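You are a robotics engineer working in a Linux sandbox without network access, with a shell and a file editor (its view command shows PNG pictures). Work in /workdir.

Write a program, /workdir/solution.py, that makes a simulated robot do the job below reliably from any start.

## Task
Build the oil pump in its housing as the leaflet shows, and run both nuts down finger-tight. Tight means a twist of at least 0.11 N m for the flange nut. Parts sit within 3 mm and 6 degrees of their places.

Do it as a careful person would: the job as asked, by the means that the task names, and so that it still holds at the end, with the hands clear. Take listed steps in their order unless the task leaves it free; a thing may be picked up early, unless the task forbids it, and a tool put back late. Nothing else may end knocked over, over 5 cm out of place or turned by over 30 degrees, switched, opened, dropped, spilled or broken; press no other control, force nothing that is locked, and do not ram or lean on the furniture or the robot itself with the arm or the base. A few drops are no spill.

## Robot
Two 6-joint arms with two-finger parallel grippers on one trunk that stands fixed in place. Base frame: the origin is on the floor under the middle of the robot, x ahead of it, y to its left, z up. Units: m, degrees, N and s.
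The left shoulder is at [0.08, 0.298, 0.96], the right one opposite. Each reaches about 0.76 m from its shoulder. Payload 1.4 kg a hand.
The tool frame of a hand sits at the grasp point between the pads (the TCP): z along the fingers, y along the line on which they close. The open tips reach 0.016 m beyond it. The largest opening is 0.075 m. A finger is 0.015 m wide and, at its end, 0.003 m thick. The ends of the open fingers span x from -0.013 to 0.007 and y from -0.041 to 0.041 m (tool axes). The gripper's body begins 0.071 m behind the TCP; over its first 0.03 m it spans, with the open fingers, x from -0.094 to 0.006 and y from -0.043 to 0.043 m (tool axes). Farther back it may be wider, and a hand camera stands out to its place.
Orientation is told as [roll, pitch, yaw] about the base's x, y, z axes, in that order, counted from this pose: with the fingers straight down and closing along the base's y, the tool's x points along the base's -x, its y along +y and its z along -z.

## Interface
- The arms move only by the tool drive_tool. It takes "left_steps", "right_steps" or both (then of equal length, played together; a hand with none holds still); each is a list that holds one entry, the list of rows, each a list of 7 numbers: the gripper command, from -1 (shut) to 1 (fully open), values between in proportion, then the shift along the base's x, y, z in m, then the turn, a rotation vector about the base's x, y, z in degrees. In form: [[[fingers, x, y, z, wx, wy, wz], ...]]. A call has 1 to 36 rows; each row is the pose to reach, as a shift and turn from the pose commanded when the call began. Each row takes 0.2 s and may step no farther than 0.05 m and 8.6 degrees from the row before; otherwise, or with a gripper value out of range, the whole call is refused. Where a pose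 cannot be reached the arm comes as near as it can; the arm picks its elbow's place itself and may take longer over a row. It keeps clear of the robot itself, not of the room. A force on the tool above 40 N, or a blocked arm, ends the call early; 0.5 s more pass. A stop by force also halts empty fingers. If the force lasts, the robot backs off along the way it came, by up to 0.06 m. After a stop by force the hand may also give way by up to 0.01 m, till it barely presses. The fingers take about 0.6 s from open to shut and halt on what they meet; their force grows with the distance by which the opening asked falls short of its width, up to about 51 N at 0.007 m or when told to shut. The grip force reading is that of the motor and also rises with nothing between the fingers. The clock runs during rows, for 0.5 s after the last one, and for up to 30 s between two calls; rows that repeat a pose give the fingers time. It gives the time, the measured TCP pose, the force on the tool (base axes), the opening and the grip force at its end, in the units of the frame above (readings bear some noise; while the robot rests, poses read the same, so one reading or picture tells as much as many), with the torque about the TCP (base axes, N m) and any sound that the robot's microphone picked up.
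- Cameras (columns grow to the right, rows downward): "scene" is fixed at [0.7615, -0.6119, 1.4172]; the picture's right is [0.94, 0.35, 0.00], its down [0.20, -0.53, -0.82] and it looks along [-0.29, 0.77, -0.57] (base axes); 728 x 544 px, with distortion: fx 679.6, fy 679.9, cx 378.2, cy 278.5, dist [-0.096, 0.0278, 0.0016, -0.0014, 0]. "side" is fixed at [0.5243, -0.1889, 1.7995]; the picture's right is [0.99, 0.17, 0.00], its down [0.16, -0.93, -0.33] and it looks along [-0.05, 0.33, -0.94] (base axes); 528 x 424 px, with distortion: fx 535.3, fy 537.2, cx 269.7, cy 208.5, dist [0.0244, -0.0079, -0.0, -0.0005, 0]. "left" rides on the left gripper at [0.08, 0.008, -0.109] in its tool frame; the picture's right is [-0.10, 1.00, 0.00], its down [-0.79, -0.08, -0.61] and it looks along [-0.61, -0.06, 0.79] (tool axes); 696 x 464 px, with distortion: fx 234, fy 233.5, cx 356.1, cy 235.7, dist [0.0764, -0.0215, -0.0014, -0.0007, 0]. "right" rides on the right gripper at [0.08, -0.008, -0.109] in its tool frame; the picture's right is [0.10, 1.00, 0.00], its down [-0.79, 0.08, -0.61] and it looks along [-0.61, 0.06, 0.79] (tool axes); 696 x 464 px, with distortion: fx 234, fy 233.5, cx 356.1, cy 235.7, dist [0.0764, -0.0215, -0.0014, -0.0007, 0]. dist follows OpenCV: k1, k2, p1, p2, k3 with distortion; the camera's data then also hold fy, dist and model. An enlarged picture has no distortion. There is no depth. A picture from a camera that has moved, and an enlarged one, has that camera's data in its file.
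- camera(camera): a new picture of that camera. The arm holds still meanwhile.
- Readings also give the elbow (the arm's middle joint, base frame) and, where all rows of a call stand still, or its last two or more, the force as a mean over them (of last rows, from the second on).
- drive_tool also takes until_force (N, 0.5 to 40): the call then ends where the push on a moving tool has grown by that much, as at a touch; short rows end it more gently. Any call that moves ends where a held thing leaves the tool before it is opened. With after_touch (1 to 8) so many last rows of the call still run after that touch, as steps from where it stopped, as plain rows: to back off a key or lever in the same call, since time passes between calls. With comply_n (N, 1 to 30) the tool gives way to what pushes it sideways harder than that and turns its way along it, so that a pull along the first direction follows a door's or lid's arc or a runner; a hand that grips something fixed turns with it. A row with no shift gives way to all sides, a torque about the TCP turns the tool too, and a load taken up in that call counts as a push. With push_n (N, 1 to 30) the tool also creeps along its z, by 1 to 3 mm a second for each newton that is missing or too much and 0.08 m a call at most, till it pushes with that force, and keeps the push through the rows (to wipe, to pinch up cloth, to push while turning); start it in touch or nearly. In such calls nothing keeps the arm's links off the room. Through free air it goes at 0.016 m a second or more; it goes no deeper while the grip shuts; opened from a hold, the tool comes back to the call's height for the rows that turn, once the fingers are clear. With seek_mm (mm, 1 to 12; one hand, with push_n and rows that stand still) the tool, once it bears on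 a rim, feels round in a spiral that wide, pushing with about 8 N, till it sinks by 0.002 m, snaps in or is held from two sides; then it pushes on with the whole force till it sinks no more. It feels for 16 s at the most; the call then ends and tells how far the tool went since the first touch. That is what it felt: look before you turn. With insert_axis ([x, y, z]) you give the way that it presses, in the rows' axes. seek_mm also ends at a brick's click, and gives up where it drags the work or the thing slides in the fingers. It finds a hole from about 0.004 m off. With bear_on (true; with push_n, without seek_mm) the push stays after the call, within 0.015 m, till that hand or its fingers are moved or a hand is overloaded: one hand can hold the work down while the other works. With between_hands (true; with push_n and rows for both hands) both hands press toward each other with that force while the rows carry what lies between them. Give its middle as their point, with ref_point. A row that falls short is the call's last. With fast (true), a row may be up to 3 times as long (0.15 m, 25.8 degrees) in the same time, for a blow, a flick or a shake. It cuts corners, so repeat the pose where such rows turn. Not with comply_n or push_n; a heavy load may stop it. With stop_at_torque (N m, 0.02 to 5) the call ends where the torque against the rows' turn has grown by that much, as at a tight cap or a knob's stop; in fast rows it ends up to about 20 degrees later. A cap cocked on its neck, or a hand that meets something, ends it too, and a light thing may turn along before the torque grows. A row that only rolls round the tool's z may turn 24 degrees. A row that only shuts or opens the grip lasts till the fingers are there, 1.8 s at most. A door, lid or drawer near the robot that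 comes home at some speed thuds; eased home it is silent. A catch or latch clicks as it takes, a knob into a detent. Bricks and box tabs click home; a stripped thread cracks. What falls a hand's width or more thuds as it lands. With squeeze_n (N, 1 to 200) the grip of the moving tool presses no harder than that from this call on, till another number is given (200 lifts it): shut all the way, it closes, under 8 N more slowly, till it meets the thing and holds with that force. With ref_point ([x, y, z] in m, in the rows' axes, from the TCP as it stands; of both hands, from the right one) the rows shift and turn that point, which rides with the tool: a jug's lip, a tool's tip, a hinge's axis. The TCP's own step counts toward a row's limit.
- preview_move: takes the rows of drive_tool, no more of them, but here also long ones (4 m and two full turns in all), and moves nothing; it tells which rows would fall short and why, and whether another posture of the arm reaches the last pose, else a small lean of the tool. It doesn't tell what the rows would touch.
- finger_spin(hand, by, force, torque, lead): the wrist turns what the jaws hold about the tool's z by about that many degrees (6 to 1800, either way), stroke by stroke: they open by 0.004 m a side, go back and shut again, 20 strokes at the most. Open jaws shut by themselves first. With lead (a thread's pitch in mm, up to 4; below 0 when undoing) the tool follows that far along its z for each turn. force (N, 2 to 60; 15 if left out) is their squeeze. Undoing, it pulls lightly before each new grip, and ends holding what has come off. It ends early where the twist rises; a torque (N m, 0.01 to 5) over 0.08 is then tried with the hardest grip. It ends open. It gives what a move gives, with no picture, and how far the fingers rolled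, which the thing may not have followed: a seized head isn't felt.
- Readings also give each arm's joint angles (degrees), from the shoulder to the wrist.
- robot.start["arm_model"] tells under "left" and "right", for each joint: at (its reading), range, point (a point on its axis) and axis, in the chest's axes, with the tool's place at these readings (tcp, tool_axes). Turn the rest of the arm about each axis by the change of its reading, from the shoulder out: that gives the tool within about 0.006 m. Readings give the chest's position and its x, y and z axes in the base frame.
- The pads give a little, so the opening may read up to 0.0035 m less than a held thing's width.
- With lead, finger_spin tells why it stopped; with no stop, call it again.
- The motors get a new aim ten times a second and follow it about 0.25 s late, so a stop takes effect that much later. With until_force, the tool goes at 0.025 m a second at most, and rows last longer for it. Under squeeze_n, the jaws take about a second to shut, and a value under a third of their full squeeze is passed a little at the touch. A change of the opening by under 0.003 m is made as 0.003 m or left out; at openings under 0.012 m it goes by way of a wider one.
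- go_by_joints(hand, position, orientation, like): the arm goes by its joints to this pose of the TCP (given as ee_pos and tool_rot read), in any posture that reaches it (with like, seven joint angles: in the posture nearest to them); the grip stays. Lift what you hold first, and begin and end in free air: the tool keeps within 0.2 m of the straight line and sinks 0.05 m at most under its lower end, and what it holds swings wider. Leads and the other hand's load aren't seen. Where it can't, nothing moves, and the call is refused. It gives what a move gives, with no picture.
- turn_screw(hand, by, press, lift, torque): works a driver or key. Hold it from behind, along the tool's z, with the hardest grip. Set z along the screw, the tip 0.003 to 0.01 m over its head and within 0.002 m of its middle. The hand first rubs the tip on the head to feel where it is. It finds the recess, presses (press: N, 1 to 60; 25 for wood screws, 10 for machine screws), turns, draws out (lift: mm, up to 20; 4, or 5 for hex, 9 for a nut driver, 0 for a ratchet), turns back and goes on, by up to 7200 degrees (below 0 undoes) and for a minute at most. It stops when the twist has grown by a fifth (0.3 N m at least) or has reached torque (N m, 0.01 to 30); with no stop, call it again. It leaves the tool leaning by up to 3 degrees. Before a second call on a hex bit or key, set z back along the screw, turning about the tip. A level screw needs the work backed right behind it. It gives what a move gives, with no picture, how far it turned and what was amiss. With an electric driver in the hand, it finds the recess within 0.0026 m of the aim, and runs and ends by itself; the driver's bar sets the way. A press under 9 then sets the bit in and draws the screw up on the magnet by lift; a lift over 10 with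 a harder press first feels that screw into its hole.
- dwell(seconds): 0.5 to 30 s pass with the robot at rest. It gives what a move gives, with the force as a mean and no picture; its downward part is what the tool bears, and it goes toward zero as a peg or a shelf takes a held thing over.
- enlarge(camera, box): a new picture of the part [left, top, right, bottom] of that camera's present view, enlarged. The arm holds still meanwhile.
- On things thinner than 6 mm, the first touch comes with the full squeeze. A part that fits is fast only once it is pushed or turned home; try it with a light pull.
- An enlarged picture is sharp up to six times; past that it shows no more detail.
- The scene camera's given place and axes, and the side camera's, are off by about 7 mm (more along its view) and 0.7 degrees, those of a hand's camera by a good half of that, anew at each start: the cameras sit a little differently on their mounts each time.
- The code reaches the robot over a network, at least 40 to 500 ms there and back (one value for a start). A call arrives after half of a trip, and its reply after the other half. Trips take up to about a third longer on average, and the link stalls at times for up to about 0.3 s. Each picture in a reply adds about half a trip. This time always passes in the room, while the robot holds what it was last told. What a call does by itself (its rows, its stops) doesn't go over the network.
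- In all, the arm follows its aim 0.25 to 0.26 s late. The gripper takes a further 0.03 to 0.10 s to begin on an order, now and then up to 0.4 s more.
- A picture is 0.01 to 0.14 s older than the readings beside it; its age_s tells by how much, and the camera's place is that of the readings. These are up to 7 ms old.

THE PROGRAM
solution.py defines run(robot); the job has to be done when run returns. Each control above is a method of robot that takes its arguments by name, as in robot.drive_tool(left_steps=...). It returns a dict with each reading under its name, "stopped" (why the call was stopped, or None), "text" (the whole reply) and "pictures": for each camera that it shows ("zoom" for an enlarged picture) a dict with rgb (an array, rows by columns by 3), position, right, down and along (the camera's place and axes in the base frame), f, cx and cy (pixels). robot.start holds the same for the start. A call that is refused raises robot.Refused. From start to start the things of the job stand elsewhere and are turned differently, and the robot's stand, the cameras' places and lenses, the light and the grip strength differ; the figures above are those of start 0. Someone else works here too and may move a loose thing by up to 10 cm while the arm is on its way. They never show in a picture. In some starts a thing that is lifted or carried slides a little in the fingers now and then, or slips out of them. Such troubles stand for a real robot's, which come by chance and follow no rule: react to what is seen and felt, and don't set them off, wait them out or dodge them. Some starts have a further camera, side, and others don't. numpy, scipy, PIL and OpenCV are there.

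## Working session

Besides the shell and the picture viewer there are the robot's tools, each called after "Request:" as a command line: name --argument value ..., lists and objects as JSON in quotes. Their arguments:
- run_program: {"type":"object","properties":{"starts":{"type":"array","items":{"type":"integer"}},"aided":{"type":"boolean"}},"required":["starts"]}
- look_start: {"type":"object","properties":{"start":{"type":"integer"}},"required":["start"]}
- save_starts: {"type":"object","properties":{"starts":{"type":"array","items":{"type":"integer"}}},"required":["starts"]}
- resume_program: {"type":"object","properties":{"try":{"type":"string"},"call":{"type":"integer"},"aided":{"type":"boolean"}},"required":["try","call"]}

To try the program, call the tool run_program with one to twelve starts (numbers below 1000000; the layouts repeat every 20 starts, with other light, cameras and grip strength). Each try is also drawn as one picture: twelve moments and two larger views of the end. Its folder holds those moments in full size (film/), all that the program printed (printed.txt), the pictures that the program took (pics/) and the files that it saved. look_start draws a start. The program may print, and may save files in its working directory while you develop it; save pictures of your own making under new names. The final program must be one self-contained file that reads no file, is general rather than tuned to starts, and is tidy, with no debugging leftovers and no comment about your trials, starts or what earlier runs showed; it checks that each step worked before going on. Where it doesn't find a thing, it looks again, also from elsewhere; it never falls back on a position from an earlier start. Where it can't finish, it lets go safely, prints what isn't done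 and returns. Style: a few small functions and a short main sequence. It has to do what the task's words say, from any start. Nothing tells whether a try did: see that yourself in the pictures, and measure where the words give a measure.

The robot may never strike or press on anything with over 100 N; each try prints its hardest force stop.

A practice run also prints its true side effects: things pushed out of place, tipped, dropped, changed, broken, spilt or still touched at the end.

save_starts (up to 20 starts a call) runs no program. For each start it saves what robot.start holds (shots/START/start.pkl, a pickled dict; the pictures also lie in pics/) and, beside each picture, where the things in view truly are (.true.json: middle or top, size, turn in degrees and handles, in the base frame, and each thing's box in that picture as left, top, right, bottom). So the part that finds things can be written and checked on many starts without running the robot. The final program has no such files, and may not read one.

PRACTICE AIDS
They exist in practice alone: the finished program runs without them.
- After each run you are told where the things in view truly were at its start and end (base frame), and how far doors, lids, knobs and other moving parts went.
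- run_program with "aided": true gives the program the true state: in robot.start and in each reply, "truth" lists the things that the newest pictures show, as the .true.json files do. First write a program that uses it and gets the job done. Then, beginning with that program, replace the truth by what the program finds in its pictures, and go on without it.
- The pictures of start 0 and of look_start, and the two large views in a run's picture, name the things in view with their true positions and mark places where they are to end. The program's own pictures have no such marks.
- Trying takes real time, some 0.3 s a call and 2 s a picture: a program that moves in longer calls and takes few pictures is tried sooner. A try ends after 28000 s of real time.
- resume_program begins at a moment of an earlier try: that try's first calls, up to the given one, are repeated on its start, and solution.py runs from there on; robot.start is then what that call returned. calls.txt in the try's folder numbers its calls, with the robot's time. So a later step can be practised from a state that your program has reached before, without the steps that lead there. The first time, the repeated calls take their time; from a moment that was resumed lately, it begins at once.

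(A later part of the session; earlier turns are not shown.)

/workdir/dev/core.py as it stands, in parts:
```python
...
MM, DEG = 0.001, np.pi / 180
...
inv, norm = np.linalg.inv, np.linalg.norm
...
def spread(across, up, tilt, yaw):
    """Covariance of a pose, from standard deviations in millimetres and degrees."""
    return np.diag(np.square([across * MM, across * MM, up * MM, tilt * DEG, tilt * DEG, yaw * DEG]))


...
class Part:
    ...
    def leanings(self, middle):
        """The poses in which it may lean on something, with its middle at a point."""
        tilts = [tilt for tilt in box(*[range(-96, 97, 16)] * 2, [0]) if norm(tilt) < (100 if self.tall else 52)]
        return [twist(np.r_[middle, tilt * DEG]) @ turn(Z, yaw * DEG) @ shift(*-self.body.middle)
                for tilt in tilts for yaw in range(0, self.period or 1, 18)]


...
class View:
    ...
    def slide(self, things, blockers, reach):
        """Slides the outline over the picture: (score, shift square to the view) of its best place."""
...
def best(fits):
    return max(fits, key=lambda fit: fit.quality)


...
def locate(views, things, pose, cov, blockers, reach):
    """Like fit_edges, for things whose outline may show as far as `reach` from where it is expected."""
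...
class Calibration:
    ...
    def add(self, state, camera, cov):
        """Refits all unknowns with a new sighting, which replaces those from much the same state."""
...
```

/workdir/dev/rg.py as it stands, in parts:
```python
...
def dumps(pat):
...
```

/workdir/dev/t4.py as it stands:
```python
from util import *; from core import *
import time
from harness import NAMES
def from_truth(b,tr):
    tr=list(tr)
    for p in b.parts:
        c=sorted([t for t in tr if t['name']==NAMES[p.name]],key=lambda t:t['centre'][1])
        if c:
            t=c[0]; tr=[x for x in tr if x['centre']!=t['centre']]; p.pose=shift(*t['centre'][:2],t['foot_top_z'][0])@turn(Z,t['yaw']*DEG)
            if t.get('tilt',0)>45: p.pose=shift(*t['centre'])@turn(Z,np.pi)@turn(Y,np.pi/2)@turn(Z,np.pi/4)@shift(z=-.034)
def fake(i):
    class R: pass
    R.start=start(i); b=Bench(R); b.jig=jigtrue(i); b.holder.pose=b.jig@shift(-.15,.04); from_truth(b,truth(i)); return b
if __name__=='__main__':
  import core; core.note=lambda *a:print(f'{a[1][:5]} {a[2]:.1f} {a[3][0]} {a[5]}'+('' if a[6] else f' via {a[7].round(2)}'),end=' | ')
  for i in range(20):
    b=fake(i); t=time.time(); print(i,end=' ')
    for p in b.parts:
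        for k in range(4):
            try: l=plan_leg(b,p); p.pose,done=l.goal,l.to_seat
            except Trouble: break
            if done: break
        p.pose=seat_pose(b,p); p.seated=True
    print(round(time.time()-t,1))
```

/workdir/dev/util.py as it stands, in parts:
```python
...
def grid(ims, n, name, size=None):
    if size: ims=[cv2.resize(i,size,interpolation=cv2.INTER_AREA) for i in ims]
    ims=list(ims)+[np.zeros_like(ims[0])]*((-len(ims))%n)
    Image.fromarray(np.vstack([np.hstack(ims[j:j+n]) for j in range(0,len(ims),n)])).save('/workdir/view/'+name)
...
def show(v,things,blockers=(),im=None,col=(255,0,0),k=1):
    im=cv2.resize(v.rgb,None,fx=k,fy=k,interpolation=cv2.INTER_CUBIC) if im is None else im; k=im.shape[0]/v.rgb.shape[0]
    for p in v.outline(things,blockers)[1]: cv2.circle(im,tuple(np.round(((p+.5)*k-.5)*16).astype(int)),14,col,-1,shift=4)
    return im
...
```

```bash
cd /workdir; cat src/i_*.py src/j_*.py src/k_*.py; cat dev/harness.py dev/rg.py dev/util.py dev/build.py
```

```text
# ---------------------------------------------------------------- taking and placing

def look_closely(bench, arm, part, doubt):
    """Measures a part that may be `doubt` millimetres off against the hand; if the pump hides it, the pump instead."""
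    if in_sight(moved(part.pose, part.body.skin), arm.camera[:3, 3], bench.things(part)).mean() < 0.5:
        bench.take_bearing(arm, bench.look(arm))
        return
    view = bench.look(arm, part.around(4 * doubt * MM))
    if not bench.refit([view], part, spread(1, 0.5, 0.3, 3) * doubt ** 2, 4 * doubt * MM):
        raise part.lost('is not where it was')


def pick(bench, arm, part, grip):
    above = moved(part.pose, part.body.skin)[:, Z].max() - (part.pose @ grip)[Z, 3] + 28 * MM
    arm.opening = part.width * MM + JAW_GAP
    part.tried += part.pose @ grip,
    travel(bench, arm, raised(part.pose @ grip, above))
    views = bench.look_around(arm)
    if len(part.tried) < 7 and forget_moved(bench, views):  # an alarm that comes at every go is a false one
        raise Trouble('something has been moved')
    look_closely(bench, arm, part, 4)
    arm.settle(raised(part.pose @ grip, above), across=1.2, up=4, tilt=1.5)
    arm.glide(raised(part.pose @ grip, 1 * MM), free=False)
    look_closely(bench, arm, part, 1.5)
    arm.settle(raised(part.pose @ grip, -1.3 * MM * part.lies))  # well below its widest, or it rolls away
    note('at grip', gap(arm.tool, part.pose @ grip))  # DEV
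    if norm(gap(arm.tool, part.pose @ grip)[:3]) > 3.5 * MM:
        raise part.lost('does not get between the fingers')
    hold = inv(arm.tool) @ part.pose
    arm.set_jaws(0)
    note('shut', arm.width, gap(arm.tool, part.pose @ grip))  # DEV
    if abs(arm.width / MM - part.width) > 3.5:
        arm.set_jaws(part.width * MM + JAW_GAP)
        raise part.lost('was missed by the grip')
    arm.part, arm.hold, arm.origin = part, hold, part.pose


def carry(bench, arm, pose):
    arm.glide(raised(arm.tool, 15 * MM))
    pose = fumble(globals(), bench, arm, pose)  # DEV
    travel(bench, arm, pose @ inv(arm.hold))


def let_go(arm):
    arm.set_jaws(arm.width + 10 * MM)
    arm.part = None
    arm.glide(raised(arm.tool, 0.04))


def watch(bench, arm, pose):
    """Brings the free hand's camera to where it best sees the held part at a pose, well clear of the other arm."""
    watcher, tool, target = bench.other(arm), pose @ inv(arm.hold), pose[:3, 3]
    blockers = placed(tool, hand_blocks(arm.width)) + bench.things(arm.part)
    limbs, obstacles = cKDTree(arm.skeleton(arm.angles)), bench.obstacles()

    def merit(lookout):
        angles, eye = watcher.model.angles_for(lookout), (lookout @ watcher.model.mount)[:3, 3]
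        body = watcher.skeleton(angles)
        free = joint_room(angles) > 5 * DEG and limbs.query(body)[0].min() > 0.12 and obstacles(body, 1).min() > 0.05
        crossing = norm(np.cross(unit(eye - target), unit(arm.camera[:3, 3] - target)))
        return free * crossing * in_sight(moved(pose, arm.part.body.skin[::3]), eye, blockers).mean()

    lookouts = [viewpoint(watcher, target, *sight) for sight in box(range(-45, 46, 15), (42, 52, 62), [0.38])]
    travel(bench, watcher, max([home_pose(watcher), *lookouts], key=merit))


def measure_held(bench, arm):
    """Finds how the part sits in the hand, with both hands' cameras."""
    part = arm.part
    part.pose = arm.carried
    views = bench.look_at_pump(bench.arms, part)
    part.pose = arm.carried
    if not (arm.holds and bench.refit(views, part, spread(4, 2.5, 5, 5), 12 * MM)):
        raise Trouble(f'the {part.name} is not seen in the hand')
    arm.hold = inv(arm.tool) @ part.pose


def check_reach(arm, pose):
    if joint_room(arm.model.angles_for(pose @ inv(arm.hold))) < -5 * DEG:
        raise Trouble(f'the {arm.part.name} has slid too far in the fingers')


def line_up(bench, arm, gate):
    """Brings the held part to hover just over a pose, in steps that teach the friction for those that follow."""
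    check_reach(arm, gate)
    for height in 12, 8, 4:
        arm.glide(raised(gate, height * MM) @ inv(arm.hold), 2 * MM)
    for _ in range(5):
        arm.settle(raised(gate, 2.5 * MM), arm.hold, across=0.4, up=1.2, tilt=0.6)
        measure_held(bench, arm)
        check_reach(arm, gate)
        miss = gap(arm.part.pose, gate)
        note('hover', miss)  # DEV
        if norm(miss[:2]) < 0.6 * MM and norm(miss[3:]) < 1.5 * DEG:
            break


def lower(arm, goal):
    """Leads the held part down to a pose in short steps, with a wiggle if it catches; False if it stays caught."""
    def lead_to(height, angle=0):
        arm.glide(raised(goal, height) @ turn(Z, angle * DEG) @ inv(arm.hold), 2 * MM, free=False)
        note('down', height, angle, gap(arm.carried, goal), arm.reply[arm.name + '_wrist_force'])  # DEV
        return gap(goal, arm.carried)[Z]

    wiggles = (0, 2, -2, 0) if arm.part.keyed else (0, -8, -16)
    for height in np.arange(0, gap(goal, arm.carried)[Z] - 2 * MM, 4 * MM)[::-1]:
        caught = lead_to(height) > height + (3.2 if height == 0 else 6) * MM
        skidded = norm(gap(goal, arm.carried)[:2]) > 5 * MM
        if skidded or caught and all(lead_to(height - 2 * MM, angle) > height + 3.2 * MM for angle in wiggles):
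            return False
    return True


def pass_gate(bench, arm, gate, goal):
    """Leads the held part through one pose down to another; after a miss it aims a little the other way."""
    allowance = SAME
    for _ in range(5):
        line_up(bench, arm, allowance @ gate)
        if lower(arm, allowance @ goal):
            return
        allowance = shift(*0.5 * MM * unit(gap(arm.carried, goal)[:2]))
    raise Trouble(f'the {arm.part.name} does not go in')


def mesh_angle(bench):
    """How far the inner rotor has to be turned to mesh with the outer one, as that has come to lie."""
    outer, inner = bench.parts[:2]
    views = bench.look_at_pump(bench.arms, outer)
    outer.pose = best(fit_edges(views, outer.things, seat_pose(bench, outer, yaw=yaw * DEG), spread(0.3, 0.3, 0.3, 10),
                                bench.things(outer)) for yaw in range(0, outer.period, 12)).pose
    note('mesh', bench.yaw_of(outer.pose) / DEG)  # DEV
    return wrapped(bench.yaw_of(outer.pose), outer.period * DEG) * inner.period / outer.period


def insert(bench, arm, yaw):
    """Leads the held part through each of its gates."""
    part = arm.part
    carry(bench, arm, seat_pose(bench, part, part.gates[0] + 16, yaw))
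    watch(bench, arm, seat_pose(bench, part, part.gates[0], yaw))
    measure_held(bench, arm)
    if part.body is INNER_ROTOR:
        yaw += mesh_angle(bench)
    elif not part.keyed:
        yaw = bench.yaw_of(part.pose)
    for gate, depth in zip(part.gates, [*np.subtract(part.gates[:-1], 8), part.release]):
        pass_gate(bench, arm, seat_pose(bench, part, gate, yaw), seat_pose(bench, part, depth, yaw))


def leave_in_seat(bench, arm):
    """Lets the held part go. The inner rotor is first rocked through its play, which leaves both rotors square."""
    part, yaw = arm.part, bench.yaw_of(arm.carried)
    if part.body is INNER_ROTOR:
        for angle in yaw - wrapped(yaw, part.period * DEG) + np.array([5, -5, 0]) * DEG:
            arm.glide(seat_pose(bench, part, yaw=angle) @ inv(arm.hold), free=False)
        skew(globals(), bench, arm)  # DEV
    note('release', bench.yaw_of(arm.carried) / DEG, gap(arm.carried, seat_pose(bench, part)), arm.reply[arm.name + '_wrist_force'])  # DEV
    part.pose = seat_pose(bench, part, yaw=bench.yaw_of(arm.carried))
    let_go(arm)


def set_down(bench, arm, goal):
    """Puts the held part on the bench, to be looked for afresh."""
    part = arm.part
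    carry(bench, arm, raised(goal, 18 * MM))
    part.pose = arm.carried
    if bench.refit([bench.look(arm, part.around(10 * MM))], part, spread(2, 2, 4, 4), 10 * MM):
        arm.hold = inv(arm.tool) @ part.pose
    arm.settle(raised(goal, 12 * MM), arm.hold, across=1.5, up=4, tilt=1)
    arm.glide(raised(goal, -5 * MM) @ inv(arm.hold), 2 * MM, free=False)
    note('set down', gap(arm.carried, goal))  # DEV
    let_go(arm)
    part.pose = None


def look_over(bench, arm, part):
    """Measures a part on the pump, from other sides if need be; False if it is not to be seen.

    Parts in their bores show only from above; those on top are measured from two sides, to get their height.
    """
    on_top, views = part.seat[Z] >= DECK, []
    for aside, slant in [(30, 40), (-30, 40), (0, 16)] if on_top else [(0, 16), (40, 16), (-40, 16)]:
        face(bench, arm, seat_pose(bench, part, DECK)[:3, 3], aside, slant, 0.26)
        views = (views if on_top else []) + bench.look_at_pump(bench.arms, part)
        if bench.refit(views, part, spread(1, 6, 4, 12), 12 * MM, least=1 + on_top):
            return True
    return False


def in_seat(bench, part):
    miss = gap(seat_pose(bench, part, yaw=bench.yaw_of(part.pose)), part.pose)
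    return norm(miss[:3]) < 2.5 * MM and norm(miss[3:5]) < 5 * DEG


def check_seated(bench, arm, part):
    """Whether a part that was let go has come to rest in its seat, turned the right way."""
    if not look_over(bench, arm, part):
        raise part.lost('is not seen in its seat')
    note('seated', part.name, in_seat(bench, part), bench.yaw_of(part.pose) / DEG)  # DEV
    askew = part.body in (INNER_ROTOR, COVER) and abs(wrapped(bench.yaw_of(part.pose) / DEG, part.period)) > 3.5
    return in_seat(bench, part) and not askew


def bring(bench, part):
    """Takes a part one leg of the way to its seat; True once it is there."""
    survey(bench, part)
    leg, already_in = plan_leg(bench, part), in_seat(bench, part)
    pick(bench, leg.arm, leg.part, leg.grip)
    if not leg.to_seat:
        set_down(bench, leg.arm, leg.goal)
        return False
    if not already_in:
        insert(bench, leg.arm, bench.yaw_of(leg.goal))
    leave_in_seat(bench, leg.arm)
    go_home(bench, bench.other(leg.arm))
    part.seated = check_seated(bench, leg.arm, part)
    return part.seated


# ---------------------------------------------------------------- running a nut down

PITCH, NUT_HOME = 1.25, 51.3
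TIGHT = 0.42  # N m as read; up to 0.2 of that is the wrist's own friction


def plan_strokes(bench, nut):
    """The arm, the grip at which a stroke ends, and the longest stroke that pays."""
    obstacles = bench.obstacles(nut, also=[(INNER_ROTOR, raised(bench.parts[1].pose, 7 * MM))])
    costs = grip_costs(bench, nut, seat_pose(bench, nut, NUT_HOME + 5), obstacles, fine=True)
    costs += 0.4 * np.maximum(TILTS - 40, 0)  # flat fingers swing wide
    spans = 60, 120, 180
    totals = np.array([np.mean([np.roll(costs, -i, axis=1) for i in range(-1, span // 6 + 1)], axis=0) + 600 / span
                       for span in spans])
    span, arm, spin, tilt = np.unravel_index(totals.argmin(), totals.shape)
    note('strokes', totals.min(), arm, spans[span], SPINS[spin], TILTS[tilt])  # DEV
    if totals.min() == np.inf:
        raise Trouble(f'there is no room to turn the {nut.name}')
    return bench.arms[arm], grips_on(nut)[spin, tilt], spans[span] * DEG


class Spanner:
    """A hand at work on a nut. Angles count anticlockwise about the stud, from where a stroke ends."""
    OPENING = 28 * MM

    def __init__(self, bench, nut):
        self.bench, self.nut = bench, nut
        self.arm, self.grip, self.span = plan_strokes(bench, nut)

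    @property
    def height(self):
        return (self.nut.pose[Z, 3] - BENCH_HEIGHT) / MM

    @property
    def angle(self):
        return wrapped(heading(self.arm.tool[:, Y]) - heading(self.tool_at(self.span / 2)[:, Y])) + self.span / 2

    def tool_at(self, angle, above=0):
        return seat_pose(self.bench, self.nut, self.height + above, angle) @ self.grip

    def flats_near(self, angle):
        return angle + wrapped(heading(self.nut.pose[:, X]) - heading(self.tool_at(angle)[:, Y]), 60 * DEG)

    def swing(self, angle, step=7.5, **options):
        angles = np.linspace(self.angle, angle, int(abs(angle - self.angle) / (step * DEG)) + 2)[1:]
        return self.arm.follow(self.arm.model.angles_for(self.tool_at(angles)), **options)

    def inspect(self):
        views = self.bench.look_at_pump([self.arm], self.nut)
        self.bench.refit(views, self.nut, spread(0.2, 1, 0.3, 10), 4 * MM)

    def approach(self):
        self.arm.opening = self.OPENING
        self.nut.tried += tuple(self.tool_at(np.linspace(0, self.span, 3)))
        travel(self.bench, self.arm, self.tool_at(self.span, 20))
        self.inspect()
        self.arm.settle(self.tool_at(self.span, 16), across=1.5, up=4, tilt=1.5)
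        self.arm.glide(self.tool_at(self.span))

    def take_hold(self):
        self.swing(self.flats_near(self.span - 24 * DEG))
        self.inspect()
        self.arm.settle(self.tool_at(self.flats_near(self.angle)), across=1.3, up=1.2, tilt=1.5)
        self.arm.set_jaws(0)
        if abs(self.arm.width / MM - self.nut.width) > 3.5:
            raise Trouble(f'the grip missed the {self.nut.name}')

    def tighten(self):
        """Leans on the nut a little more at a time; True if it stands up to the full twist."""
        stud, tool = seat_pose(self.bench, self.nut), self.arm.tool
        for extra in range(2, 21, 2):
            angles = self.arm.model.angles_for(np.array([tool, stud @ turn(Z, -extra * DEG) @ inv(stud) @ tool]))
            self.arm.send([angles[1] + self.arm.leads(np.sign(angles[1] - angles[0]))] * 2)
            note('tighten', extra, self.angle / DEG, self.arm.reply[self.arm.name + '_torque'], self.arm.width)  # DEV
            if self.arm.reply[f'{self.arm.name}_torque'][Z] > TIGHT:
                return True
        return False

    def stroke(self):
        """Turns the nut on by one stroke; True if it was tight almost from the start."""
        self.take_hold()
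        start, nearly_home = self.angle, self.height < NUT_HOME + 1
        try:
            stopped = self.swing(0, 3.5 if nearly_home else 7.5, free=False, stop_at_torque=0.15)
            return stopped and self.tighten() and start - self.angle < 30 * DEG
        finally:
            turned = self.angle - start
            note('stroke', self.height, start / DEG, self.angle / DEG, self.arm.width)  # DEV
            self.nut.pose = self.nut.pose @ turn(Z, turned) @ shift(z=PITCH * MM * turned / (2 * np.pi))
            self.arm.set_jaws(self.OPENING)


def run_down(bench, nut):
    """Runs a nut down its stud; True if it is then tight and lies on the cover."""
    survey(bench, nut)
    spanner = Spanner(bench, nut)
    spanner.approach()
    tight = any(spanner.stroke() for _ in range(45))
    seen = tight and look_over(bench, spanner.arm, nut)
    note('final height', spanner.height)  # DEV
    return seen and spanner.height < NUT_HOME + 1.2


# ---------------------------------------------------------------- the job

def stand_back(bench):
    """Takes both hands home. A part that is still held is put back; one that has dropped is to be looked for."""
    for arm in sorted(bench.arms, key=lambda arm: arm.holds):
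        if arm.holds:
            set_down(bench, arm, arm.origin)
        if arm.part:
            arm.part.pose = None
        if arm.opening == 0:
            let_go(arm)
        go_home(bench, arm)
    return True


def persist(bench, step, *things):
    """Repeats a step, each time from the hands' home, until it has worked; False if it never does."""
    for _ in range(10):
        try:
            if bench.jig is not None:
                stand_back(bench)
            if step(bench, *things):
                return True
        except (Trouble, bench.robot.Refused) as trouble:
            print(f'Setback: {trouble}')
            note('TROUBLE', trouble)  # DEV
    return False


def run(robot):
    robot = Log(robot)  # DEV
    bench = Bench(robot)
    steps = [('find the housing', find_jig),
             *[(f'calibrate the {arm.name} arm', calibrate, arm) for arm in bench.arms],
             *[(f'fit the {part.name}', bring, part) for part in bench.parts],
             *[(f'tighten the {nut.name}', run_down, nut) for nut in bench.parts[-2:]]]
    steps = trim(steps)  # DEV
    while steps and persist(bench, *steps[0][1:]):
        note('DONE', steps[0][0])  # DEV
        steps.pop(0)
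    undone = [step[0] for step in steps]
    if bench.jig is not None and not persist(bench, stand_back):
        undone.append('take the hands away')
    print(f'Not done: {", ".join(undone)}.' if undone else 'The pump is built and both nuts are tight.')
import pickle,time,numpy as np,sys,traceback
np.set_printoptions(precision=2,suppress=True,linewidth=200)
class Log:
    def __init__(s,robot):
        s.r=robot; s.start=robot.start; s.Refused=robot.Refused; s.f=open('log.txt','w',buffering=1); s.rec=open('calls.pkl','wb'); s.n=0; s.truth=robot.start.get('truth',[]); s.t=0
        pickle.dump(('start',{},s.strip(robot.start)),s.rec); CUR[0]=s
    def strip(s,r): return {**r,'pictures':{c:{k:v for k,v in p.items() if k!='rgb'} for c,p in r.get('pictures',{}).items()}}
    def say(s,*a): print(f'[{s.n} {s.t:.0f}]',*a,file=s.f)
    def __getattr__(s,name):
        def call(**k):
            s.n+=1
            try: r=getattr(s.r,name)(**k)
            except s.Refused as e:
                s.say('REFUSED',name,e); pickle.dump((name,k,str(e)),s.rec); raise
            s.t=r.get('time',s.t); pickle.dump((name,k,s.strip(r)),s.rec); s.rec.flush()
            if r.get('truth'): s.truth=r['truth']
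            odd=[l for l in r['text'].split('\n') if not l.startswith(('time:','left_','right_','chest ','left joints','right joints'))]
            if (r.get('stopped') or odd) and name not in('camera','enlarge'): s.say('TEXT',name,r.get('stopped'),odd)
            return r
        return call
def mmdeg(g): return g/np.r_[[1e-3]*3,[np.pi/180]*3]
CUR=[None]
def fmt(x):
    if isinstance(x,np.ndarray) and x.shape==(6,): return mmdeg(x)
    if isinstance(x,float): return round(float(x),4)
    return x
def note(*a):
    (CUR[0].say if CUR[0] else print)(*map(fmt,a))
def snap(tag,views,things,blockers=()):
    import os,cv2; from util import show
    if not CUR[0] or not views: return
    os.makedirs('snap',exist_ok=True)
    ims=[cv2.resize(show(v,things,list(blockers)),(696,464)) for v in views]
    ims=[i[::-1,::-1] if v.size[0]==696 else i for i,v in zip(ims,views)]
    cv2.imwrite(f'snap/{CUR[0].n:04d}_{tag.replace(" ","_")}.jpg',np.hstack(ims)[...,::-1])
NAMES={'outer rotor':'outer rotor','inner rotor':'inner rotor','plunger':'relief plunger','spring':'relief spring','cover':'pump cover','first nut':'flange nut','second nut':'flange nut'}
def audit(b):
    for p in b.loose:
        if p.pose is None: note('  AT',p.name,None); continue
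        T=np.linalg.inv(b.jig)@p.pose; c=T@[*((p.body.low+p.body.high)/2e3),1]
        note('  AT',p.name,(c[:3]*1e3).round(1).tolist(),round(np.degrees(np.arctan2(T[1,0],T[0,0])),1),round(np.degrees(np.arccos(min(T[2,2],1))),1))

import json,os
class Clumsy:
    """Recovery practice: hides the side camera and opens the fingers during a carry."""
    def __init__(s,robot,mode):
        s.r=robot; s.Refused=robot.Refused; s.mode=mode
        s.rng=np.random.default_rng(int(abs(sum(robot.start['left_ee_pos']))*1e4)+mode.get('seed',0))
        s.start=dict(robot.start); s.left=dict(mode.get('drops',{}))
        if s.rng.random()<mode.get('noside',0):
            s.start['pictures']={k:v for k,v in robot.start['pictures'].items() if k!='side'}; print('(practice: side camera hidden)')
    def __getattr__(s,name): return getattr(s.r,name)
    def drive_tool(s,**k):
        key=[x for x in k if x.endswith('_steps')][0]; rows=k[key][0]; part=PLAN[0]
        if rows[0][0]==-1 and max(r[3] for r in rows)>0.02 and s.left.get(part,0)>0 and len(rows)>8 and s.rng.random()<s.mode.get('p',1):
            s.left[part]-=1; n=int(s.rng.integers(2,8)); rows=[list(r) for r in rows[:n+2]]
            for r in rows[n-1:]: r[0]=0.8 if part=='outer rotor' else 0.1 if part=='cover' else -0.35
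            s.r.drive_tool(**{key:[rows]}); r=s.r.drive_tool(**{key:[[[-1,0,0,0,0,0,0]]*2]})

            return {**r,'stopped':'practice drop: '+part}
        return s.r.drive_tool(**k)
PLAN=[None]
MODE=json.load(open('/workdir/dev/mode.json')) if os.path.exists('/workdir/dev/mode.json') else {}
_note,_Log=note,Log
def note(*a):
    if MODE.get('quit') and a[0]=='TROUBLE' and 'not to be seen' in str(a[1]): raise SystemExit('practice over')
    if a[0]=='plan': PLAN[0]=a[1]
    _note(*a)
def Log(robot): return _Log(Clumsy(robot,MODE) if MODE else robot)
def trim(steps): return [s for s in steps[:MODE.get('steps',99)] if not any(k in s[0] for k in MODE.get('skip',[]))]
LEFT=dict(MODE.get('fumble',{})); SKEW=[MODE.get('skew',0)]
def fumble(g,bench,arm,pose):
    """Recovery practice: lets the part fall short of the pump."""
    part=arm.part; rng=np.random.default_rng(int(abs(sum(bench.robot.start['left_ee_pos']))*1e4)+CUR[0].n)
    if LEFT.get(part.name,0)<=0 or np.linalg.norm(pose[:2,3]-bench.jig[:2,3])>0.06: return pose
    if MODE.get('one') and part.name!=list(LEFT)[int(abs(sum(bench.robot.start['left_ee_pos']))*1e4)%len(LEFT)]: return pose
    LEFT[part.name]-=1; d=rng.uniform(0.005,0.07)
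    at=g['shift'](*g['unit'](arm.origin[:2,3]-pose[:2,3])*d,max(0.74+0.075-pose[2,3],0))@pose
    g['travel'](bench,arm,at@np.linalg.inv(arm.hold)); arm.set_jaws(arm.width+0.012); arm.set_jaws(0)
    raise g['Trouble'](f'practice drop: {part.name} {d*1e3:.0f} mm short')
def skew(g,bench,arm):
    if SKEW[0]: arm.glide(arm.carried@g['turn'](2,np.radians(SKEW[0]))@np.linalg.inv(arm.hold),free=False); SKEW[0]=0; print('(practice: left askew)')
class Enough(BaseException): pass
def dump(g,bench,views,part,spots):
    nm=lambda b:[k for k in 'JIG HOLDER OUTER_ROTOR INNER_ROTOR PLUNGER SPRING COVER NUT'.split() if g[k] is b][0]
    if not CUR[0]: return
    pickle.dump([dict(body=nm(part.body),jig=bench.jig,spots=spots,views=[{k:v for k,v in vars(v).items() if k not in('cache','arms')}|dict(arms=[(b.faces,p) for b,p in v.arms]) for v in views],things=[(nm(b),p) for b,p in bench.things()])],open(f'dump_{CUR[0].n:04d}.pkl','wb'))
from t4 import *
import core
def load(body):
    D=[]
    for f in sorted(glob.glob('/tmp/recog/*.pkl')):
        for d in pickle.load(open(f,'rb')):
            if d['body']!=body: continue
            V=[]
            for s in d['views']:
                v=View.__new__(View); v.__dict__.update(s); v.cache={}; A=[]
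                for fc,p in s['arms']: b=Block.__new__(Block); b.faces=fc; A.append((b,p))
                v.arms=A; V.append(v)
            d['views']=V; d['things']=[(getattr(core,n),p) for n,p in d['things']]; D.append(d)
    return D
def dumps(pat):
    D=[]
    for f in sorted(glob.glob(f'/workdir/runs/{pat}/dump_*.pkl')):
        d=pickle.load(open(f,'rb'))[0]; V=[]
        for s in d['views']:
            v=View.__new__(View); v.__dict__.update(s); v.cache={}; A=[]
            for fc,p in s['arms']: b=Block.__new__(Block); b.faces=fc; A.append((b,p))
            v.arms=A; V.append(v)
        d['views']=V; d['things']=[(getattr(core,n),p) for n,p in d['things']]; d['name']=f.split('/')[3]+f[-9:-4]
        d['part']=[p for p in pump_parts() if p.body is getattr(core,d['body'])][0]; D.append(d)
    return D
import numpy as np, cv2, pickle, json, glob
from PIL import Image
def proj(p, X):
    R=np.array([p['right'],p['down'],p['along']],float); u,_,v=np.linalg.svd(R); R=u@v
    c=(np.asarray(X,float)-p['position'])@R.T
    x=c[...,0]/c[...,2]; y=c[...,1]/c[...,2]
    if p.get('dist') is not None:
        k1,k2,p1,p2,k3=p['dist']; r=x*x+y*y; g=1+k1*r+k2*r*r+k3*r**3
        x,y=x*g+2*p1*x*y+p2*(r+2*x*x), y*g+p1*(r+2*y*y)+2*p2*x*y
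    return np.stack([x*p['f']+p['cx'], y*p.get('fy',p['f'])+p['cy']],-1)
def start(i): return pickle.load(open(f'/workdir/shots/{i}/start.pkl','rb'))
def truth(i):
    T={}
    for f in glob.glob(f'/workdir/shots/{i}/pics/*.true.json'):
        for t in json.load(open(f))['things']: T[(t['name'],tuple(t['centre']))]=t
    return list(T.values())
def grid(ims, n, name, size=None):
    if size: ims=[cv2.resize(i,size,interpolation=cv2.INTER_AREA) for i in ims]
    ims=list(ims)+[np.zeros_like(ims[0])]*((-len(ims))%n)
    Image.fromarray(np.vstack([np.hstack(ims[j:j+n]) for j in range(0,len(ims),n)])).save('/workdir/view/'+name)
def loadpic(f):
    p=json.load(open(f.replace('.png','.json'))); p['rgb']=np.array(Image.open(f).convert('RGB')); return p
def ortho(p,c,yaw,z,half,res,step=0.01,T=None):
    hx,hy=half if np.ndim(half) else (half,half)
    xs=np.arange(-hx,hx,res); ys=np.arange(hy,-hy,-res); x,y=np.meshgrid(xs,ys); a=np.radians(yaw)
    X=np.stack([c[0]+x*np.cos(a)-y*np.sin(a),c[1]+x*np.sin(a)+y*np.cos(a),0*x+z],-1)
    if T is not None: X=X@T[:3,:3].T+T[:3,3]
    uv=proj(p,X).astype(np.float32); im=cv2.remap(p['rgb'],uv[...,0],uv[...,1],cv2.INTER_CUBIC)
    if step:
      for gx in np.arange(-20,21)*step:
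        for gy in np.arange(-20,21)*step:
            cv2.circle(im,(int(round((gx+hx)/res)),int(round((hy-gy)/res))),2 if gx==gy==0 else 1,(255,0,0),-1)
    return im
def scatter(series,xr,yr,title='',size=(320,260),line=False):
    W,H=size; im=np.full((H,W,3),255,np.uint8)
    f=lambda x,y:(int((x-xr[0])/(xr[1]-xr[0])*(W-1)),int((yr[1]-y)/(yr[1]-yr[0])*(H-1)))
    for r,ax in((xr,0),(yr,1)):
        st=10**np.floor(np.log10((r[1]-r[0])/2)); st=st/2 if (r[1]-r[0])/st<4 else st
        for t in np.arange(np.ceil(r[0]/st),r[1]/st)*st:
            a,b=(f(t,yr[0]),f(t,yr[1])) if ax==0 else (f(xr[0],t),f(xr[1],t))
            cv2.line(im,a,b,(215,215,215)); cv2.putText(im,f'{t:g}',(a[0]+1,a[1]-2),0,0.33,(0,0,0))
    for (x,y),c in zip(series,[(220,0,0),(0,150,0),(0,0,255),(200,120,0),(160,0,160),(0,160,160),(0,0,0)]*9):
        P=[f(np.clip(a,*xr),np.clip(b,*yr)) for a,b in zip(x,y)]
        for p in P: cv2.circle(im,p,1,c,-1)
        if line and P: cv2.polylines(im,[np.array(P)],False,c)
    cv2.putText(im,title,(30,12),0,0.45,(0,0,0)); cv2.rectangle(im,(0,0),(W-1,H-1),(0,0,0)); return im
def show(v,things,blockers=(),im=None,col=(255,0,0),k=1):
    im=cv2.resize(v.rgb,None,fx=k,fy=k,interpolation=cv2.INTER_CUBIC) if im is None else im; k=im.shape[0]/v.rgb.shape[0]
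    for p in v.outline(things,blockers)[1]: cv2.circle(im,tuple(np.round(((p+.5)*k-.5)*16).astype(int)),14,col,-1,shift=4)
    return im
JY={3:-.13,4:-.13,9:-.13,10:-.13,6:-.08,16:-.08,12:.07,19:.07,7:.02,11:.02}
def jigtrue(i):
    from core import shift,turn
    i%=20
    return shift(0.535,0.2,0.74)@turn(2,-np.pi/4) if i==0 else shift(0.52,JY.get(i,-.03),0.74)@turn(2,-np.pi/2)
import glob,sys
src=''.join(open(f).read() for f in sorted(glob.glob('/workdir/src/[a-z]_*.py'))).rstrip()+'\n'
dev=src.replace('\nMM, DEG =','import sys; sys.path.insert(0,"/workdir/dev"); from harness import note, snap, audit, Log, trim, fumble, skew, dump\nMM, DEG =',1)
open('/workdir/dev/core.py','w').write(dev)
if 'dev' in sys.argv: open('/workdir/solution.py','w').write(dev)
if 'final' in sys.argv: open('/workdir/solution.py','w').write(''.join(l for l in src.splitlines(True) if not l.rstrip().endswith('# DEV')))
```

```bash
cd /workdir/dev; python build.py; ls ../runs | tail -30; ls ../runs/036*/dump* | wc -l; cat > /tmp/d0.py <<'E'
from rg import *
D=dumps('036*')
for d in D: print(d['name'],d['part'].name,len(d['views']),[(np.round((inv(d['jig'])@[*s,1])[:3]*1e3)).tolist() for s in d['spots']], len(d['part'].leanings(d['spots'][0])))
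E
PYTHONPATH=.:$PYTHONPATH python /tmp/d0.py; cat t4.py | head -20
```

```text
033_start659
033_start9
034_start700
034_start702
034_start704
034_start705
034_start707
034_start708
034_start710
034_start712
034_start714
034_start715
034_start718
034_start719
035_start705
035_start708
035_start710
035_start719
036_start1
036_start10
036_start13
036_start15
036_start16
036_start18
036_start2
036_start3
036_start4
036_start5
036_start6
036_start7
36
036_start1_0232 cover 4 [[0.0, 0.0, 44.0], [60.0, -78.0, 0.0], [-42.0, -54.0, 8.0]] 740
036_start1_0251 cover 4 [[0.0, 0.0, 44.0], [75.0, -69.0, 0.0], [-48.0, -51.0, 8.0]] 740
036_start1_0286 cover 4 [[0.0, 0.0, 44.0], [60.0, -78.0, 0.0], [-45.0, -51.0, 8.0]] 740
036_start1_0305 cover 4 [[0.0, 0.0, 44.0], [75.0, -69.0, 0.0], [-48.0, -51.0, 8.0]] 740
036_start1_0350 cover 4 [[0.0, 0.0, 44.0], [75.0, -69.0, 0.0], [-48.0, -51.0, 8.0]] 740
036_start1_0399 cover 4 [[0.0, 0.0, 44.0], [75.0, -69.0, 0.0], [-45.0, -51.0, 8.0]] 740
036_start1_0545 cover 4 [[0.0, 0.0, 44.0], [60.0, -78.0, 0.0], [-42.0, -54.0, 8.0]] 740
036_start1_0566 cover 4 [[0.0, 0.0, 44.0], [75.0, -69.0, 0.0], [-48.0, -51.0, 8.0]] 740
036_start1_0605 cover 4 [[0.0, 0.0, 44.0], [60.0, -78.0, 0.0], [-42.0, -54.0, 8.0]] 740
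036_start1_0624 cover 4 [[0.0, 0.0, 44.0], [75.0, -69.0, 0.0], [-45.0, -51.0, 8.0]] 740
036_start10_0285 cover 4 [[0.0, 0.0, 44.0], [-24.0, -78.0, 0.0], [63.0, 36.0, 8.0]] 740
036_start10_0303 cover 4 [[0.0, 0.0, 44.0], [-21.0, -81.0, 0.0], [-36.0, 42.0, 8.0]] 740
036_start10_0319 cover 4 [[0.0, 0.0, 44.0], [-21.0, -78.0, 0.0], [54.0, 39.0, 8.0]] 740
036_start13_0240 cover 4 [[0.0, 0.0, 44.0], [-39.0, -54.0, 8.0]] 740
036_start13_0258 cover 4 [[0.0, 0.0, 44.0], [-30.0, -57.0, 8.0], [75.0, 30.0, 8.0]] 740
036_start13_0276 cover 4 [[0.0, 0.0, 44.0], [-45.0, -51.0, 8.0], [-21.0, 45.0, 8.0]] 740
036_start15_0111 outer rotor 4 [[-0.0, 0.0, 44.0], [-48.0, -54.0, 8.0], [-66.0, -30.0, 8.0]] 148
036_start15_0143 outer rotor 4 [[-0.0, 0.0, 44.0], [-51.0, -51.0, 8.0], [-63.0, -33.0, 8.0]] 148
036_start15_0172 outer rotor 4 [[-0.0, 0.0, 44.0], [-60.0, -45.0, 8.0], [75.0, 48.0, 14.0]] 148
036_start18_0112 outer rotor 4 [[0.0, 0.0, 44.0], [-42.0, -51.0, 8.0], [3.0, 0.0, 15.0]] 148
036_start18_0143 outer rotor 4 [[0.0, 0.0, 44.0], [-54.0, -48.0, 8.0], [75.0, -45.0, 14.0]] 148
036_start18_0172 outer rotor 4 [[0.0, 0.0, 44.0], [-42.0, -51.0, 8.0], [3.0, 0.0, 15.0]] 148
036_start2_0243 cover 4 [[-0.0, 0.0, 44.0], [-42.0, -48.0, 8.0], [-63.0, 12.0, 8.0]] 740
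036_start2_0263 cover 3 [[-0.0, 0.0, 44.0], [-51.0, -45.0, 8.0], [-57.0, 21.0, 8.0]] 740
036_start2_0281 cover 4 [[-0.0, 0.0, 44.0], [-42.0, -48.0, 8.0], [-48.0, 27.0, 44.0]] 740
036_start3_0210 cover 3 [[-0.0, -0.0, 44.0], [69.0, -45.0, 9.0], [-36.0, -57.0, 8.0]] 740
036_start3_0229 cover 4 [[-0.0, -0.0, 44.0], [84.0, -42.0, 8.0], [-36.0, -54.0, 8.0]] 740
036_start4_0106 outer rotor 4 [[-0.0, 0.0, 44.0], [-78.0, -54.0, 9.0], [-39.0, -54.0, 8.0]] 148
036_start4_0136 outer rotor 4 [[-0.0, 0.0, 44.0], [-78.0, -51.0, 14.0], [-30.0, -57.0, 8.0]] 148
036_start4_0164 outer rotor 4 [[-0.0, 0.0, 44.0], [-78.0, -51.0, 14.0], [-42.0, -54.0, 8.0]] 148
036_start5_0257 cover 4 [[0.0, 0.0, 44.0], [60.0, 69.0, 0.0], [-33.0, -54.0, 8.0]] 740
036_start5_0277 cover 4 [[0.0, 0.0, 44.0], [60.0, 69.0, 0.0], [-33.0, -54.0, 8.0]] 740
036_start5_0293 cover 4 [[0.0, 0.0, 44.0], [60.0, 69.0, 0.0], [-39.0, -51.0, 8.0]] 740
036_start7_0106 outer rotor 4 [[0.0, 0.0, 44.0], [-42.0, -54.0, 8.0], [102.0, -45.0, 0.0]] 148
036_start7_0137 outer rotor 4 [[0.0, 0.0, 44.0], [-42.0, -54.0, 8.0], [102.0, -48.0, 0.0]] 148
036_start7_0166 outer rotor 4 [[0.0, 0.0, 44.0], [-39.0, -51.0, 8.0], [102.0, -48.0, 0.0]] 148
from util import *; from core import *
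import time
from harness import NAMES
def from_truth(b,tr):
    tr=list(tr)
    for p in b.parts:
        c=sorted([t for t in tr if t['name']==NAMES[p.name]],key=lambda t:t['centre'][1])
        if c:
            t=c[0]; tr=[x for x in tr if x['centre']!=t['centre']]; p.pose=shift(*t['centre'][:2],t['foot_top_z'][0])@turn(Z,t['yaw']*DEG)
            if t.get('tilt',0)>45: p.pose=shift(*t['centre'])@turn(Z,np.pi)@turn(Y,np.pi/2)@turn(Z,np.pi/4)@shift(z=-.034)
def fake(i):
    class R: pass
    R.start=start(i); b=Bench(R); b.jig=jigtrue(i); b.holder.pose=b.jig@shift(-.15,.04); from_truth(b,truth(i)); return b
if __name__=='__main__':
  import core; core.note=lambda *a:print(f'{a[1][:5]} {a[2]:.1f} {a[3][0]} {a[5]}'+('' if a[6] else f' via {a[7].round(2)}'),end=' | ')
  for i in range(20):
    b=fake(i); t=time.time(); print(i,end=' ')
    for p in b.parts:
        for k in range(4):
            try: l=plan_leg(b,p); p.pose,done=l.goal,l.to_seat
```

```bash
cd /workdir/dev; cat > /tmp/d1.py <<'E'
from rg import *
import sys
D=dumps('036*'); seen=set(); ims=[]
for d in D:
    k=d['name'].split('_')[1]
    if k in seen: continue
    seen.add(k); part,close,blockers=d['part'],d['views'],d['things']; t=time.time(); res=[]
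    for spot in d['spots']:
        G=part.leanings(spot+(0,0,15*MM))
        sc=[sum(v.slide([(part.body,g)],blockers,0.04)[0] for v in close) for g in G]
        o=np.argsort(sc)[::-1][:12]
        fits=[locate(close,part.things,G[i],spread(20,15,10,10),blockers,0.04) for i in o]
        print(d['name'],part.name,round(time.time()-t),np.round(np.array(sc)[o],2),np.round([f.quality for f in fits],2),flush=True)
        res+=fits
    f=best(res); T=inv(d['jig'])@f.pose; print('   ->',np.round(f.shares,2),(T[:3,3]*1e3).round(),np.degrees(np.arccos(T[2,2])).round())
    row=[cv2.resize(show(v,[(part.body,f.pose)],blockers),(450,300)) for v in close]; ims+=row+[row[0]*0]*(4-len(row))
import util
util.grid(ims[:20],4,'d1.png'); util.grid(ims[20:],4,'d2.png')
E
PYTHONPATH=.:$PYTHONPATH timeout 570 python /tmp/d1.py
```

```text
036_start1_0232 cover 23 [1.58 1.51 1.42 1.37 1.35 1.33 1.33 1.32 1.32 1.32 1.31 1.31] [0.5  0.32 0.21 0.34 0.21 0.23 0.36 0.21 0.23 0.21 0.33 0.21]
036_start1_0232 cover 44 [1.99 1.9  1.82 1.79 1.7  1.7  1.69 1.66 1.66 1.65 1.63 1.62] [0.89 0.89 0.53 0.34 0.26 0.25 0.24 0.36 0.21 0.28 0.28 0.25]
036_start1_0232 cover 66 [1.84 1.8  1.78 1.74 1.73 1.72 1.71 1.71 1.7  1.68 1.64 1.62] [0.37 0.38 0.34 0.37 0.27 0.29 0.31 0.27 0.33 0.3  0.26 0.27]
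   -> [0.98 0.88 0.85 0.86] [ 73. -71.   7.] 8.0
036_start10_0285 cover 24 [1.53 1.39 1.37 1.36 1.34 1.33 1.32 1.31 1.31 1.31 1.3  1.3 ] [0.32 0.22 0.26 0.3  0.28 0.32 0.26 0.22 0.34 0.35 0.31 0.21]
036_start10_0285 cover 46 [1.74 1.7  1.61 1.56 1.55 1.52 1.52 1.51 1.49 1.49 1.48 1.47] [0.89 0.26 0.36 0.31 0.24 0.33 0.28 0.28 0.24 0.2  0.21 0.31]
036_start10_0285 cover 69 [1.3  1.27 1.23 1.2  1.18 1.18 1.17 1.17 1.16 1.16 1.15 1.15] [0.38 0.23 0.26 0.15 0.25 0.38 0.29 0.17 0.2  0.23 0.14 0.22]
   -> [0.94 0.9  0.84 0.87] [-14. -84.   5.] 8.0
036_start13_0240 cover 22 [1.39 1.39 1.37 1.37 1.35 1.33 1.32 1.29 1.29 1.29 1.28 1.27] [0.24 0.19 0.21 0.24 0.22 0.43 0.23 0.23 0.19 0.22 0.45 0.23]
036_start13_0240 cover 44 [1.97 1.93 1.87 1.84 1.83 1.82 1.81 1.79 1.79 1.77 1.74 1.73] [0.21 0.21 0.3  0.21 0.24 0.18 0.22 0.19 0.23 0.21 0.34 0.28]
   -> [0.34 0.35 0.78 0.35] [  0. -13.  17.] 40.0
036_start15_0111 outer rotor 8 [1.59 1.59 1.59 1.58 1.58 1.57 1.56 1.55 1.55 1.54 1.51 1.51] [0.23 0.22 0.44 0.44 0.42 0.23 0.26 0.23 0.49 0.43 0.22 0.27]
036_start15_0111 outer rotor 16 [1.81 1.72 1.72 1.71 1.5  1.49 1.48 1.44 1.43 1.43 1.43 1.41] [0.47 0.43 0.42 0.42 0.26 0.24 0.28 0.26 0.28 0.26 0.24 0.26]
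036_start15_0111 outer rotor 24 [1.95 1.87 1.82 1.82 1.4  1.39 1.39 1.39 1.38 1.37 1.37 1.36] [0.45 0.43 0.24 0.25 0.32 0.27 0.29 0.23 0.24 0.39 0.31 0.24]
   -> [0.19 0.92 0.46 0.38] [9. 2. 8.] 16.0
036_start18_0112 outer rotor 8 [2.15 1.8  1.77 1.76 1.75 1.74 1.61 1.58 1.57 1.55 1.51 1.51] [0.83 0.23 0.26 0.8  0.26 0.26 0.59 0.32 0.56 0.23 0.28 0.24]
036_start18_0112 outer rotor 16 [1.75 1.74 1.74 1.69 1.5  1.49 1.45 1.44 1.41 1.41 1.41 1.39] [0.36 0.35 0.31 0.32 0.3  0.26 0.35 0.26 0.26 0.27 0.4  0.4 ]
036_start18_0112 outer rotor 24 [2.05 1.82 1.81 1.79 1.77 1.7  1.65 1.63 1.58 1.58 1.54 1.52] [0.8  0.42 0.43 0.48 0.32 0.39 0.43 0.35 0.52 0.31 0.81 0.3 ]
   -> [0.77 0.8  0.88 0.86] [-6.  3. 41.] 39.0
036_start2_0243 cover 24 [1.58 1.52 1.43 1.42 1.42 1.41 1.39 1.39 1.39 1.38 1.37 1.37] [0.56 0.49 0.2  0.21 0.25 0.23 0.27 0.21 0.24 0.22 0.34 0.22]
036_start2_0243 cover 46 [2.02 1.99 1.92 1.9  1.83 1.82 1.82 1.81 1.8  1.79 1.79 1.75] [0.37 0.39 0.24 0.36 0.36 0.36 0.34 0.38 0.36 0.32 0.26 0.24]
036_start2_0243 cover 69 [1.73 1.66 1.65 1.61 1.6  1.6  1.6  1.55 1.55 1.54 1.53 1.52] [0.26 0.62 0.42 0.42 0.39 0.4  0.39 0.55 0.25 0.3  0.33 0.39]
   -> [0.63 0.45 0.66 0.76] [-58.  -3. -16.] 30.0
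036_start3_0210 cover 17 [1.33 1.17 1.17 1.14 1.12 1.12 1.12 1.11 1.11 1.11 1.1  1.08] [0.2  0.3  0.34 0.3  0.19 0.2  0.33 0.2  0.17 0.21 0.17 0.2 ]
036_start3_0210 cover 33 [0.94 0.94 0.91 0.89 0.87 0.87 0.86 0.85 0.85 0.83 0.83 0.82] [0.22 0.91 0.32 0.31 0.91 0.27 0.28 0.3  0.32 0.22 0.18 0.29]
036_start3_0210 cover 50 [1.31 1.29 1.29 1.28 1.23 1.22 1.22 1.19 1.18 1.18 1.18 1.17] [0.34 0.37 0.41 0.39 0.28 0.35 0.3  0.22 0.28 0.31 0.27 0.19]
   -> [0.93 0.89] [ 94. -40.   7.] 8.0
036_start4_0106 outer rotor 8 [1.63 1.62 1.6  1.56 1.49 1.47 1.46 1.46 1.46 1.46 1.45 1.45] [0.5  0.49 0.48 0.49 0.23 0.24 0.38 0.3  0.4  0.24 0.37 0.3 ]
036_start4_0106 outer rotor 17 [1.55 1.54 1.53 1.53 1.43 1.4  1.4  1.38 1.38 1.38 1.38 1.37] [0.39 0.47 0.38 0.39 0.24 0.24 0.22 0.24 0.24 0.34 0.24 0.25]
036_start4_0106 outer rotor 25 [1.78 1.77 1.73 1.7  1.5  1.45 1.43 1.43 1.42 1.36 1.35 1.34] [0.4  0.41 0.37 0.36 0.28 0.3  0.32 0.3  0.28 0.26 0.21 0.31]
   -> [0.59 0.49 0.47 0.44] [-0.  0. 24.] 0.0
036_start5_0257 cover 24 [1.61 1.44 1.44 1.43 1.41 1.39 1.36 1.35 1.34 1.33 1.32 1.31] [0.31 0.2  0.2  0.2  0.24 0.23 0.3  0.21 0.31 0.21 0.26 0.22]
036_start5_0257 cover 48 [1.93 1.87 1.76 1.63 1.6  1.58 1.57 1.56 1.52 1.51 1.5  1.5 ] [0.88 0.86 0.35 0.4  0.35 0.34 0.28 0.28 0.31 0.33 0.27 0.28]
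036_start5_0257 cover 71 [2.03 2.01 1.97 1.92 1.91 1.82 1.82 1.81 1.78 1.77 1.77 1.76] [0.4  0.38 0.37 0.4  0.36 0.23 0.38 0.39 0.42 0.41 0.23 0.41]
   -> [0.91 0.9  0.84 0.85] [68. 65.  7.] 9.0
036_start7_0106 outer rotor 8 [2.29 1.53 1.52 1.48 1.44 1.43 1.43 1.39 1.35 1.35 1.35 1.32] [0.89 0.89 0.89 0.21 0.2  0.21 0.31 0.53 0.18 0.24 0.25 0.26]
036_start7_0106 outer rotor 16 [1.87 1.8  1.71 1.71 1.45 1.44 1.4  1.39 1.38 1.37 1.37 1.36] [0.44 0.44 0.31 0.4  0.24 0.26 0.22 0.28 0.28 0.21 0.26 0.25]
036_start7_0106 outer rotor 24 [1.38 1.38 1.36 1.36 1.35 1.34 1.34 1.33 1.29 1.27 1.25 1.23] [0.19 0.28 0.29 0.28 0.17 0.17 0.17 0.29 0.17 0.16 0.18 0.16]
   -> [0.92 0.85 0.9  0.88] [-18. -12.  44.] 0.0
```

```bash
cd /workdir/runs; for d in 02[4-9]_* 03[0-4]_*; do s=$(grep -h "Setback" $d/printed.txt 2>/dev/null | sed 's/Setback: //' | uniq -c | awk '{$1=$1};1' | tr '\n' ';' | cut -c1-260); [ -n "$s" ] && echo "$d: $s"; done
```

```text
024_start400: 1 something has been moved;
024_start405: 1 stopped in row 20 (right hand): the held thing left the tool; the commanded pose is now the measured one;
024_start408: 1 stopped in row 5 (left hand): the held thing left the tool; the commanded pose is now the measured one;3 the plunger was missed by the grip;1 something has been moved;
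024_start410: 1 something has been moved;
024_start411: 1 something has been moved;
024_start419: 1 something has been moved;
024_start432: 1 something has been moved;
024_start452: 1 stopped in row 6 (left hand): the held thing left the tool; the commanded pose is now the measured one;1 stopped in row 7 (left hand): the held thing left the tool; the commanded pose is now the measured one;
025_start327: 2 practice drop: plunger;2 practice drop: spring;1 stopped in row 10 (right hand): the held thing left the tool; the commanded pose is now the measured one;
025_start400: 1 stopped in row 11 (left hand): the held thing left the tool; the commanded pose is now the measured one;2 practice drop: plunger;2 practice drop: spring;
025_start408: 1 something has been moved;2 practice drop: plunger;2 practice drop: spring;
025_start419: 1 practice drop: plunger;1 the plunger does not get between the fingers;1 the plunger was missed by the grip;7 the plunger cannot be gripped where it is;
025_start500: 2 practice drop: plunger;2 practice drop: spring;
026_start500: 1 the first nut is not where it was;
026_start501: 1 something has been moved;
026_start502: 1 the plunger does not go in;
026_start504: 1 the spring does not go in;
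026_start515: 1 the right arm is held up;
027_start502: 1 the second nut does not go in;
027_start515: 1 the cover has slid too far in the fingers;
027_start525: 1 stopped in row 6 (right hand): the held thing left the tool; the commanded pose is now the measured one;
027_start528: 1 the outer rotor is not where it was;
027_start531: 1 stopped in row 7 (left hand): the held thing left the tool; the commanded pose is now the measured one;1 stopped in row 13 (left hand): the held thing left the tool; the commanded pose is now the measured one;
027_start532: 1 something has been moved;
027_start534: 1 the outer rotor does not get between the fingers;1 the spring does not get between the fingers;1 the second nut does not get between the fingers;1 the grip missed the first nut;
027_start539: 1 something has been moved;
028_start600: 1 something has been moved;
028_start603: 1 something has been moved;
028_start609: 1 something has been moved;
028_start611: 1 stopped in row 7 (left hand): the held thing left the tool; the commanded pose is now the measured one;1 something has been moved;
028_start612: 1 stopped in row 6 (right hand): the held thing left the tool; the commanded pose is now the measured one;1 something has been moved;
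028_start613: 1 something has been moved;
028_start614: 1 the inner rotor was missed by the grip;1 the inner rotor is not to be seen;4 the inner rotor was missed by the grip;3 the inner rotor is not to be seen;1 the inner rotor was missed by the grip;
028_start616: 1 stopped in row 11 (right hand): the held thing left the tool; the commanded pose is now the measured one;1 stopped in row 7 (right hand): the held thing left the tool; the commanded pose is now the measured one;1 the inner rotor does not get between the fing
028_start619: 1 the cover is not seen in the hand;1 stopped in row 16 (left hand): the held thing left the tool; the commanded pose is now the measured one;1 the grip missed the first nut;
029_start614: 1 something has been moved;2 the inner rotor was missed by the grip;1 the inner rotor is not to be seen;1 the inner rotor was missed by the grip;1 the inner rotor is not to be seen;1 stopped in row 6 (left hand): the held thing left the tool; the commanded pos
029_start619: 1 the grip missed the first nut;
030_start614: 2 the inner rotor does not go in;2 the inner rotor is not to be seen;4 the inner rotor does not go in;
030_start628: 1 the cover is not where it was;
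030_start630: 1 something has been moved;
030_start635: 1 something has been moved;
032_start414: 1 something has been moved;
032_start531: 1 stopped in row 11 (left hand): the held thing left the tool; the commanded pose is now the measured one;
032_start532: 1 something has been moved;
032_start625: 1 something has been moved;
032_start630: 1 the spring is not where it was;
032_start634: 13 something has been moved;
032_start9: 10 the spring cannot be gripped where it is;
033_start630: 1 something has been moved;
033_start640: 1 the cover is not where it was;
033_start651: 1 stopped in row 10 (left hand): the held thing left the tool; the commanded pose is now the measured one;
033_start654: 1 something has been moved;1 the spring is not where it was;
033_start659: 1 something has been moved;
033_start9: 1 stopped in row 10 (right hand): the held thing left the tool; the commanded pose is now the measured one;
034_start702: 1 something has been moved;
034_start704: 1 something has been moved;
034_start710: 1 stopped in row 8 (right hand): the held thing left the tool; the commanded pose is now the measured one;8 the inner rotor is not to be seen;
034_start712: 1 something has been moved;
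034_start715: 1 something has been moved;
```

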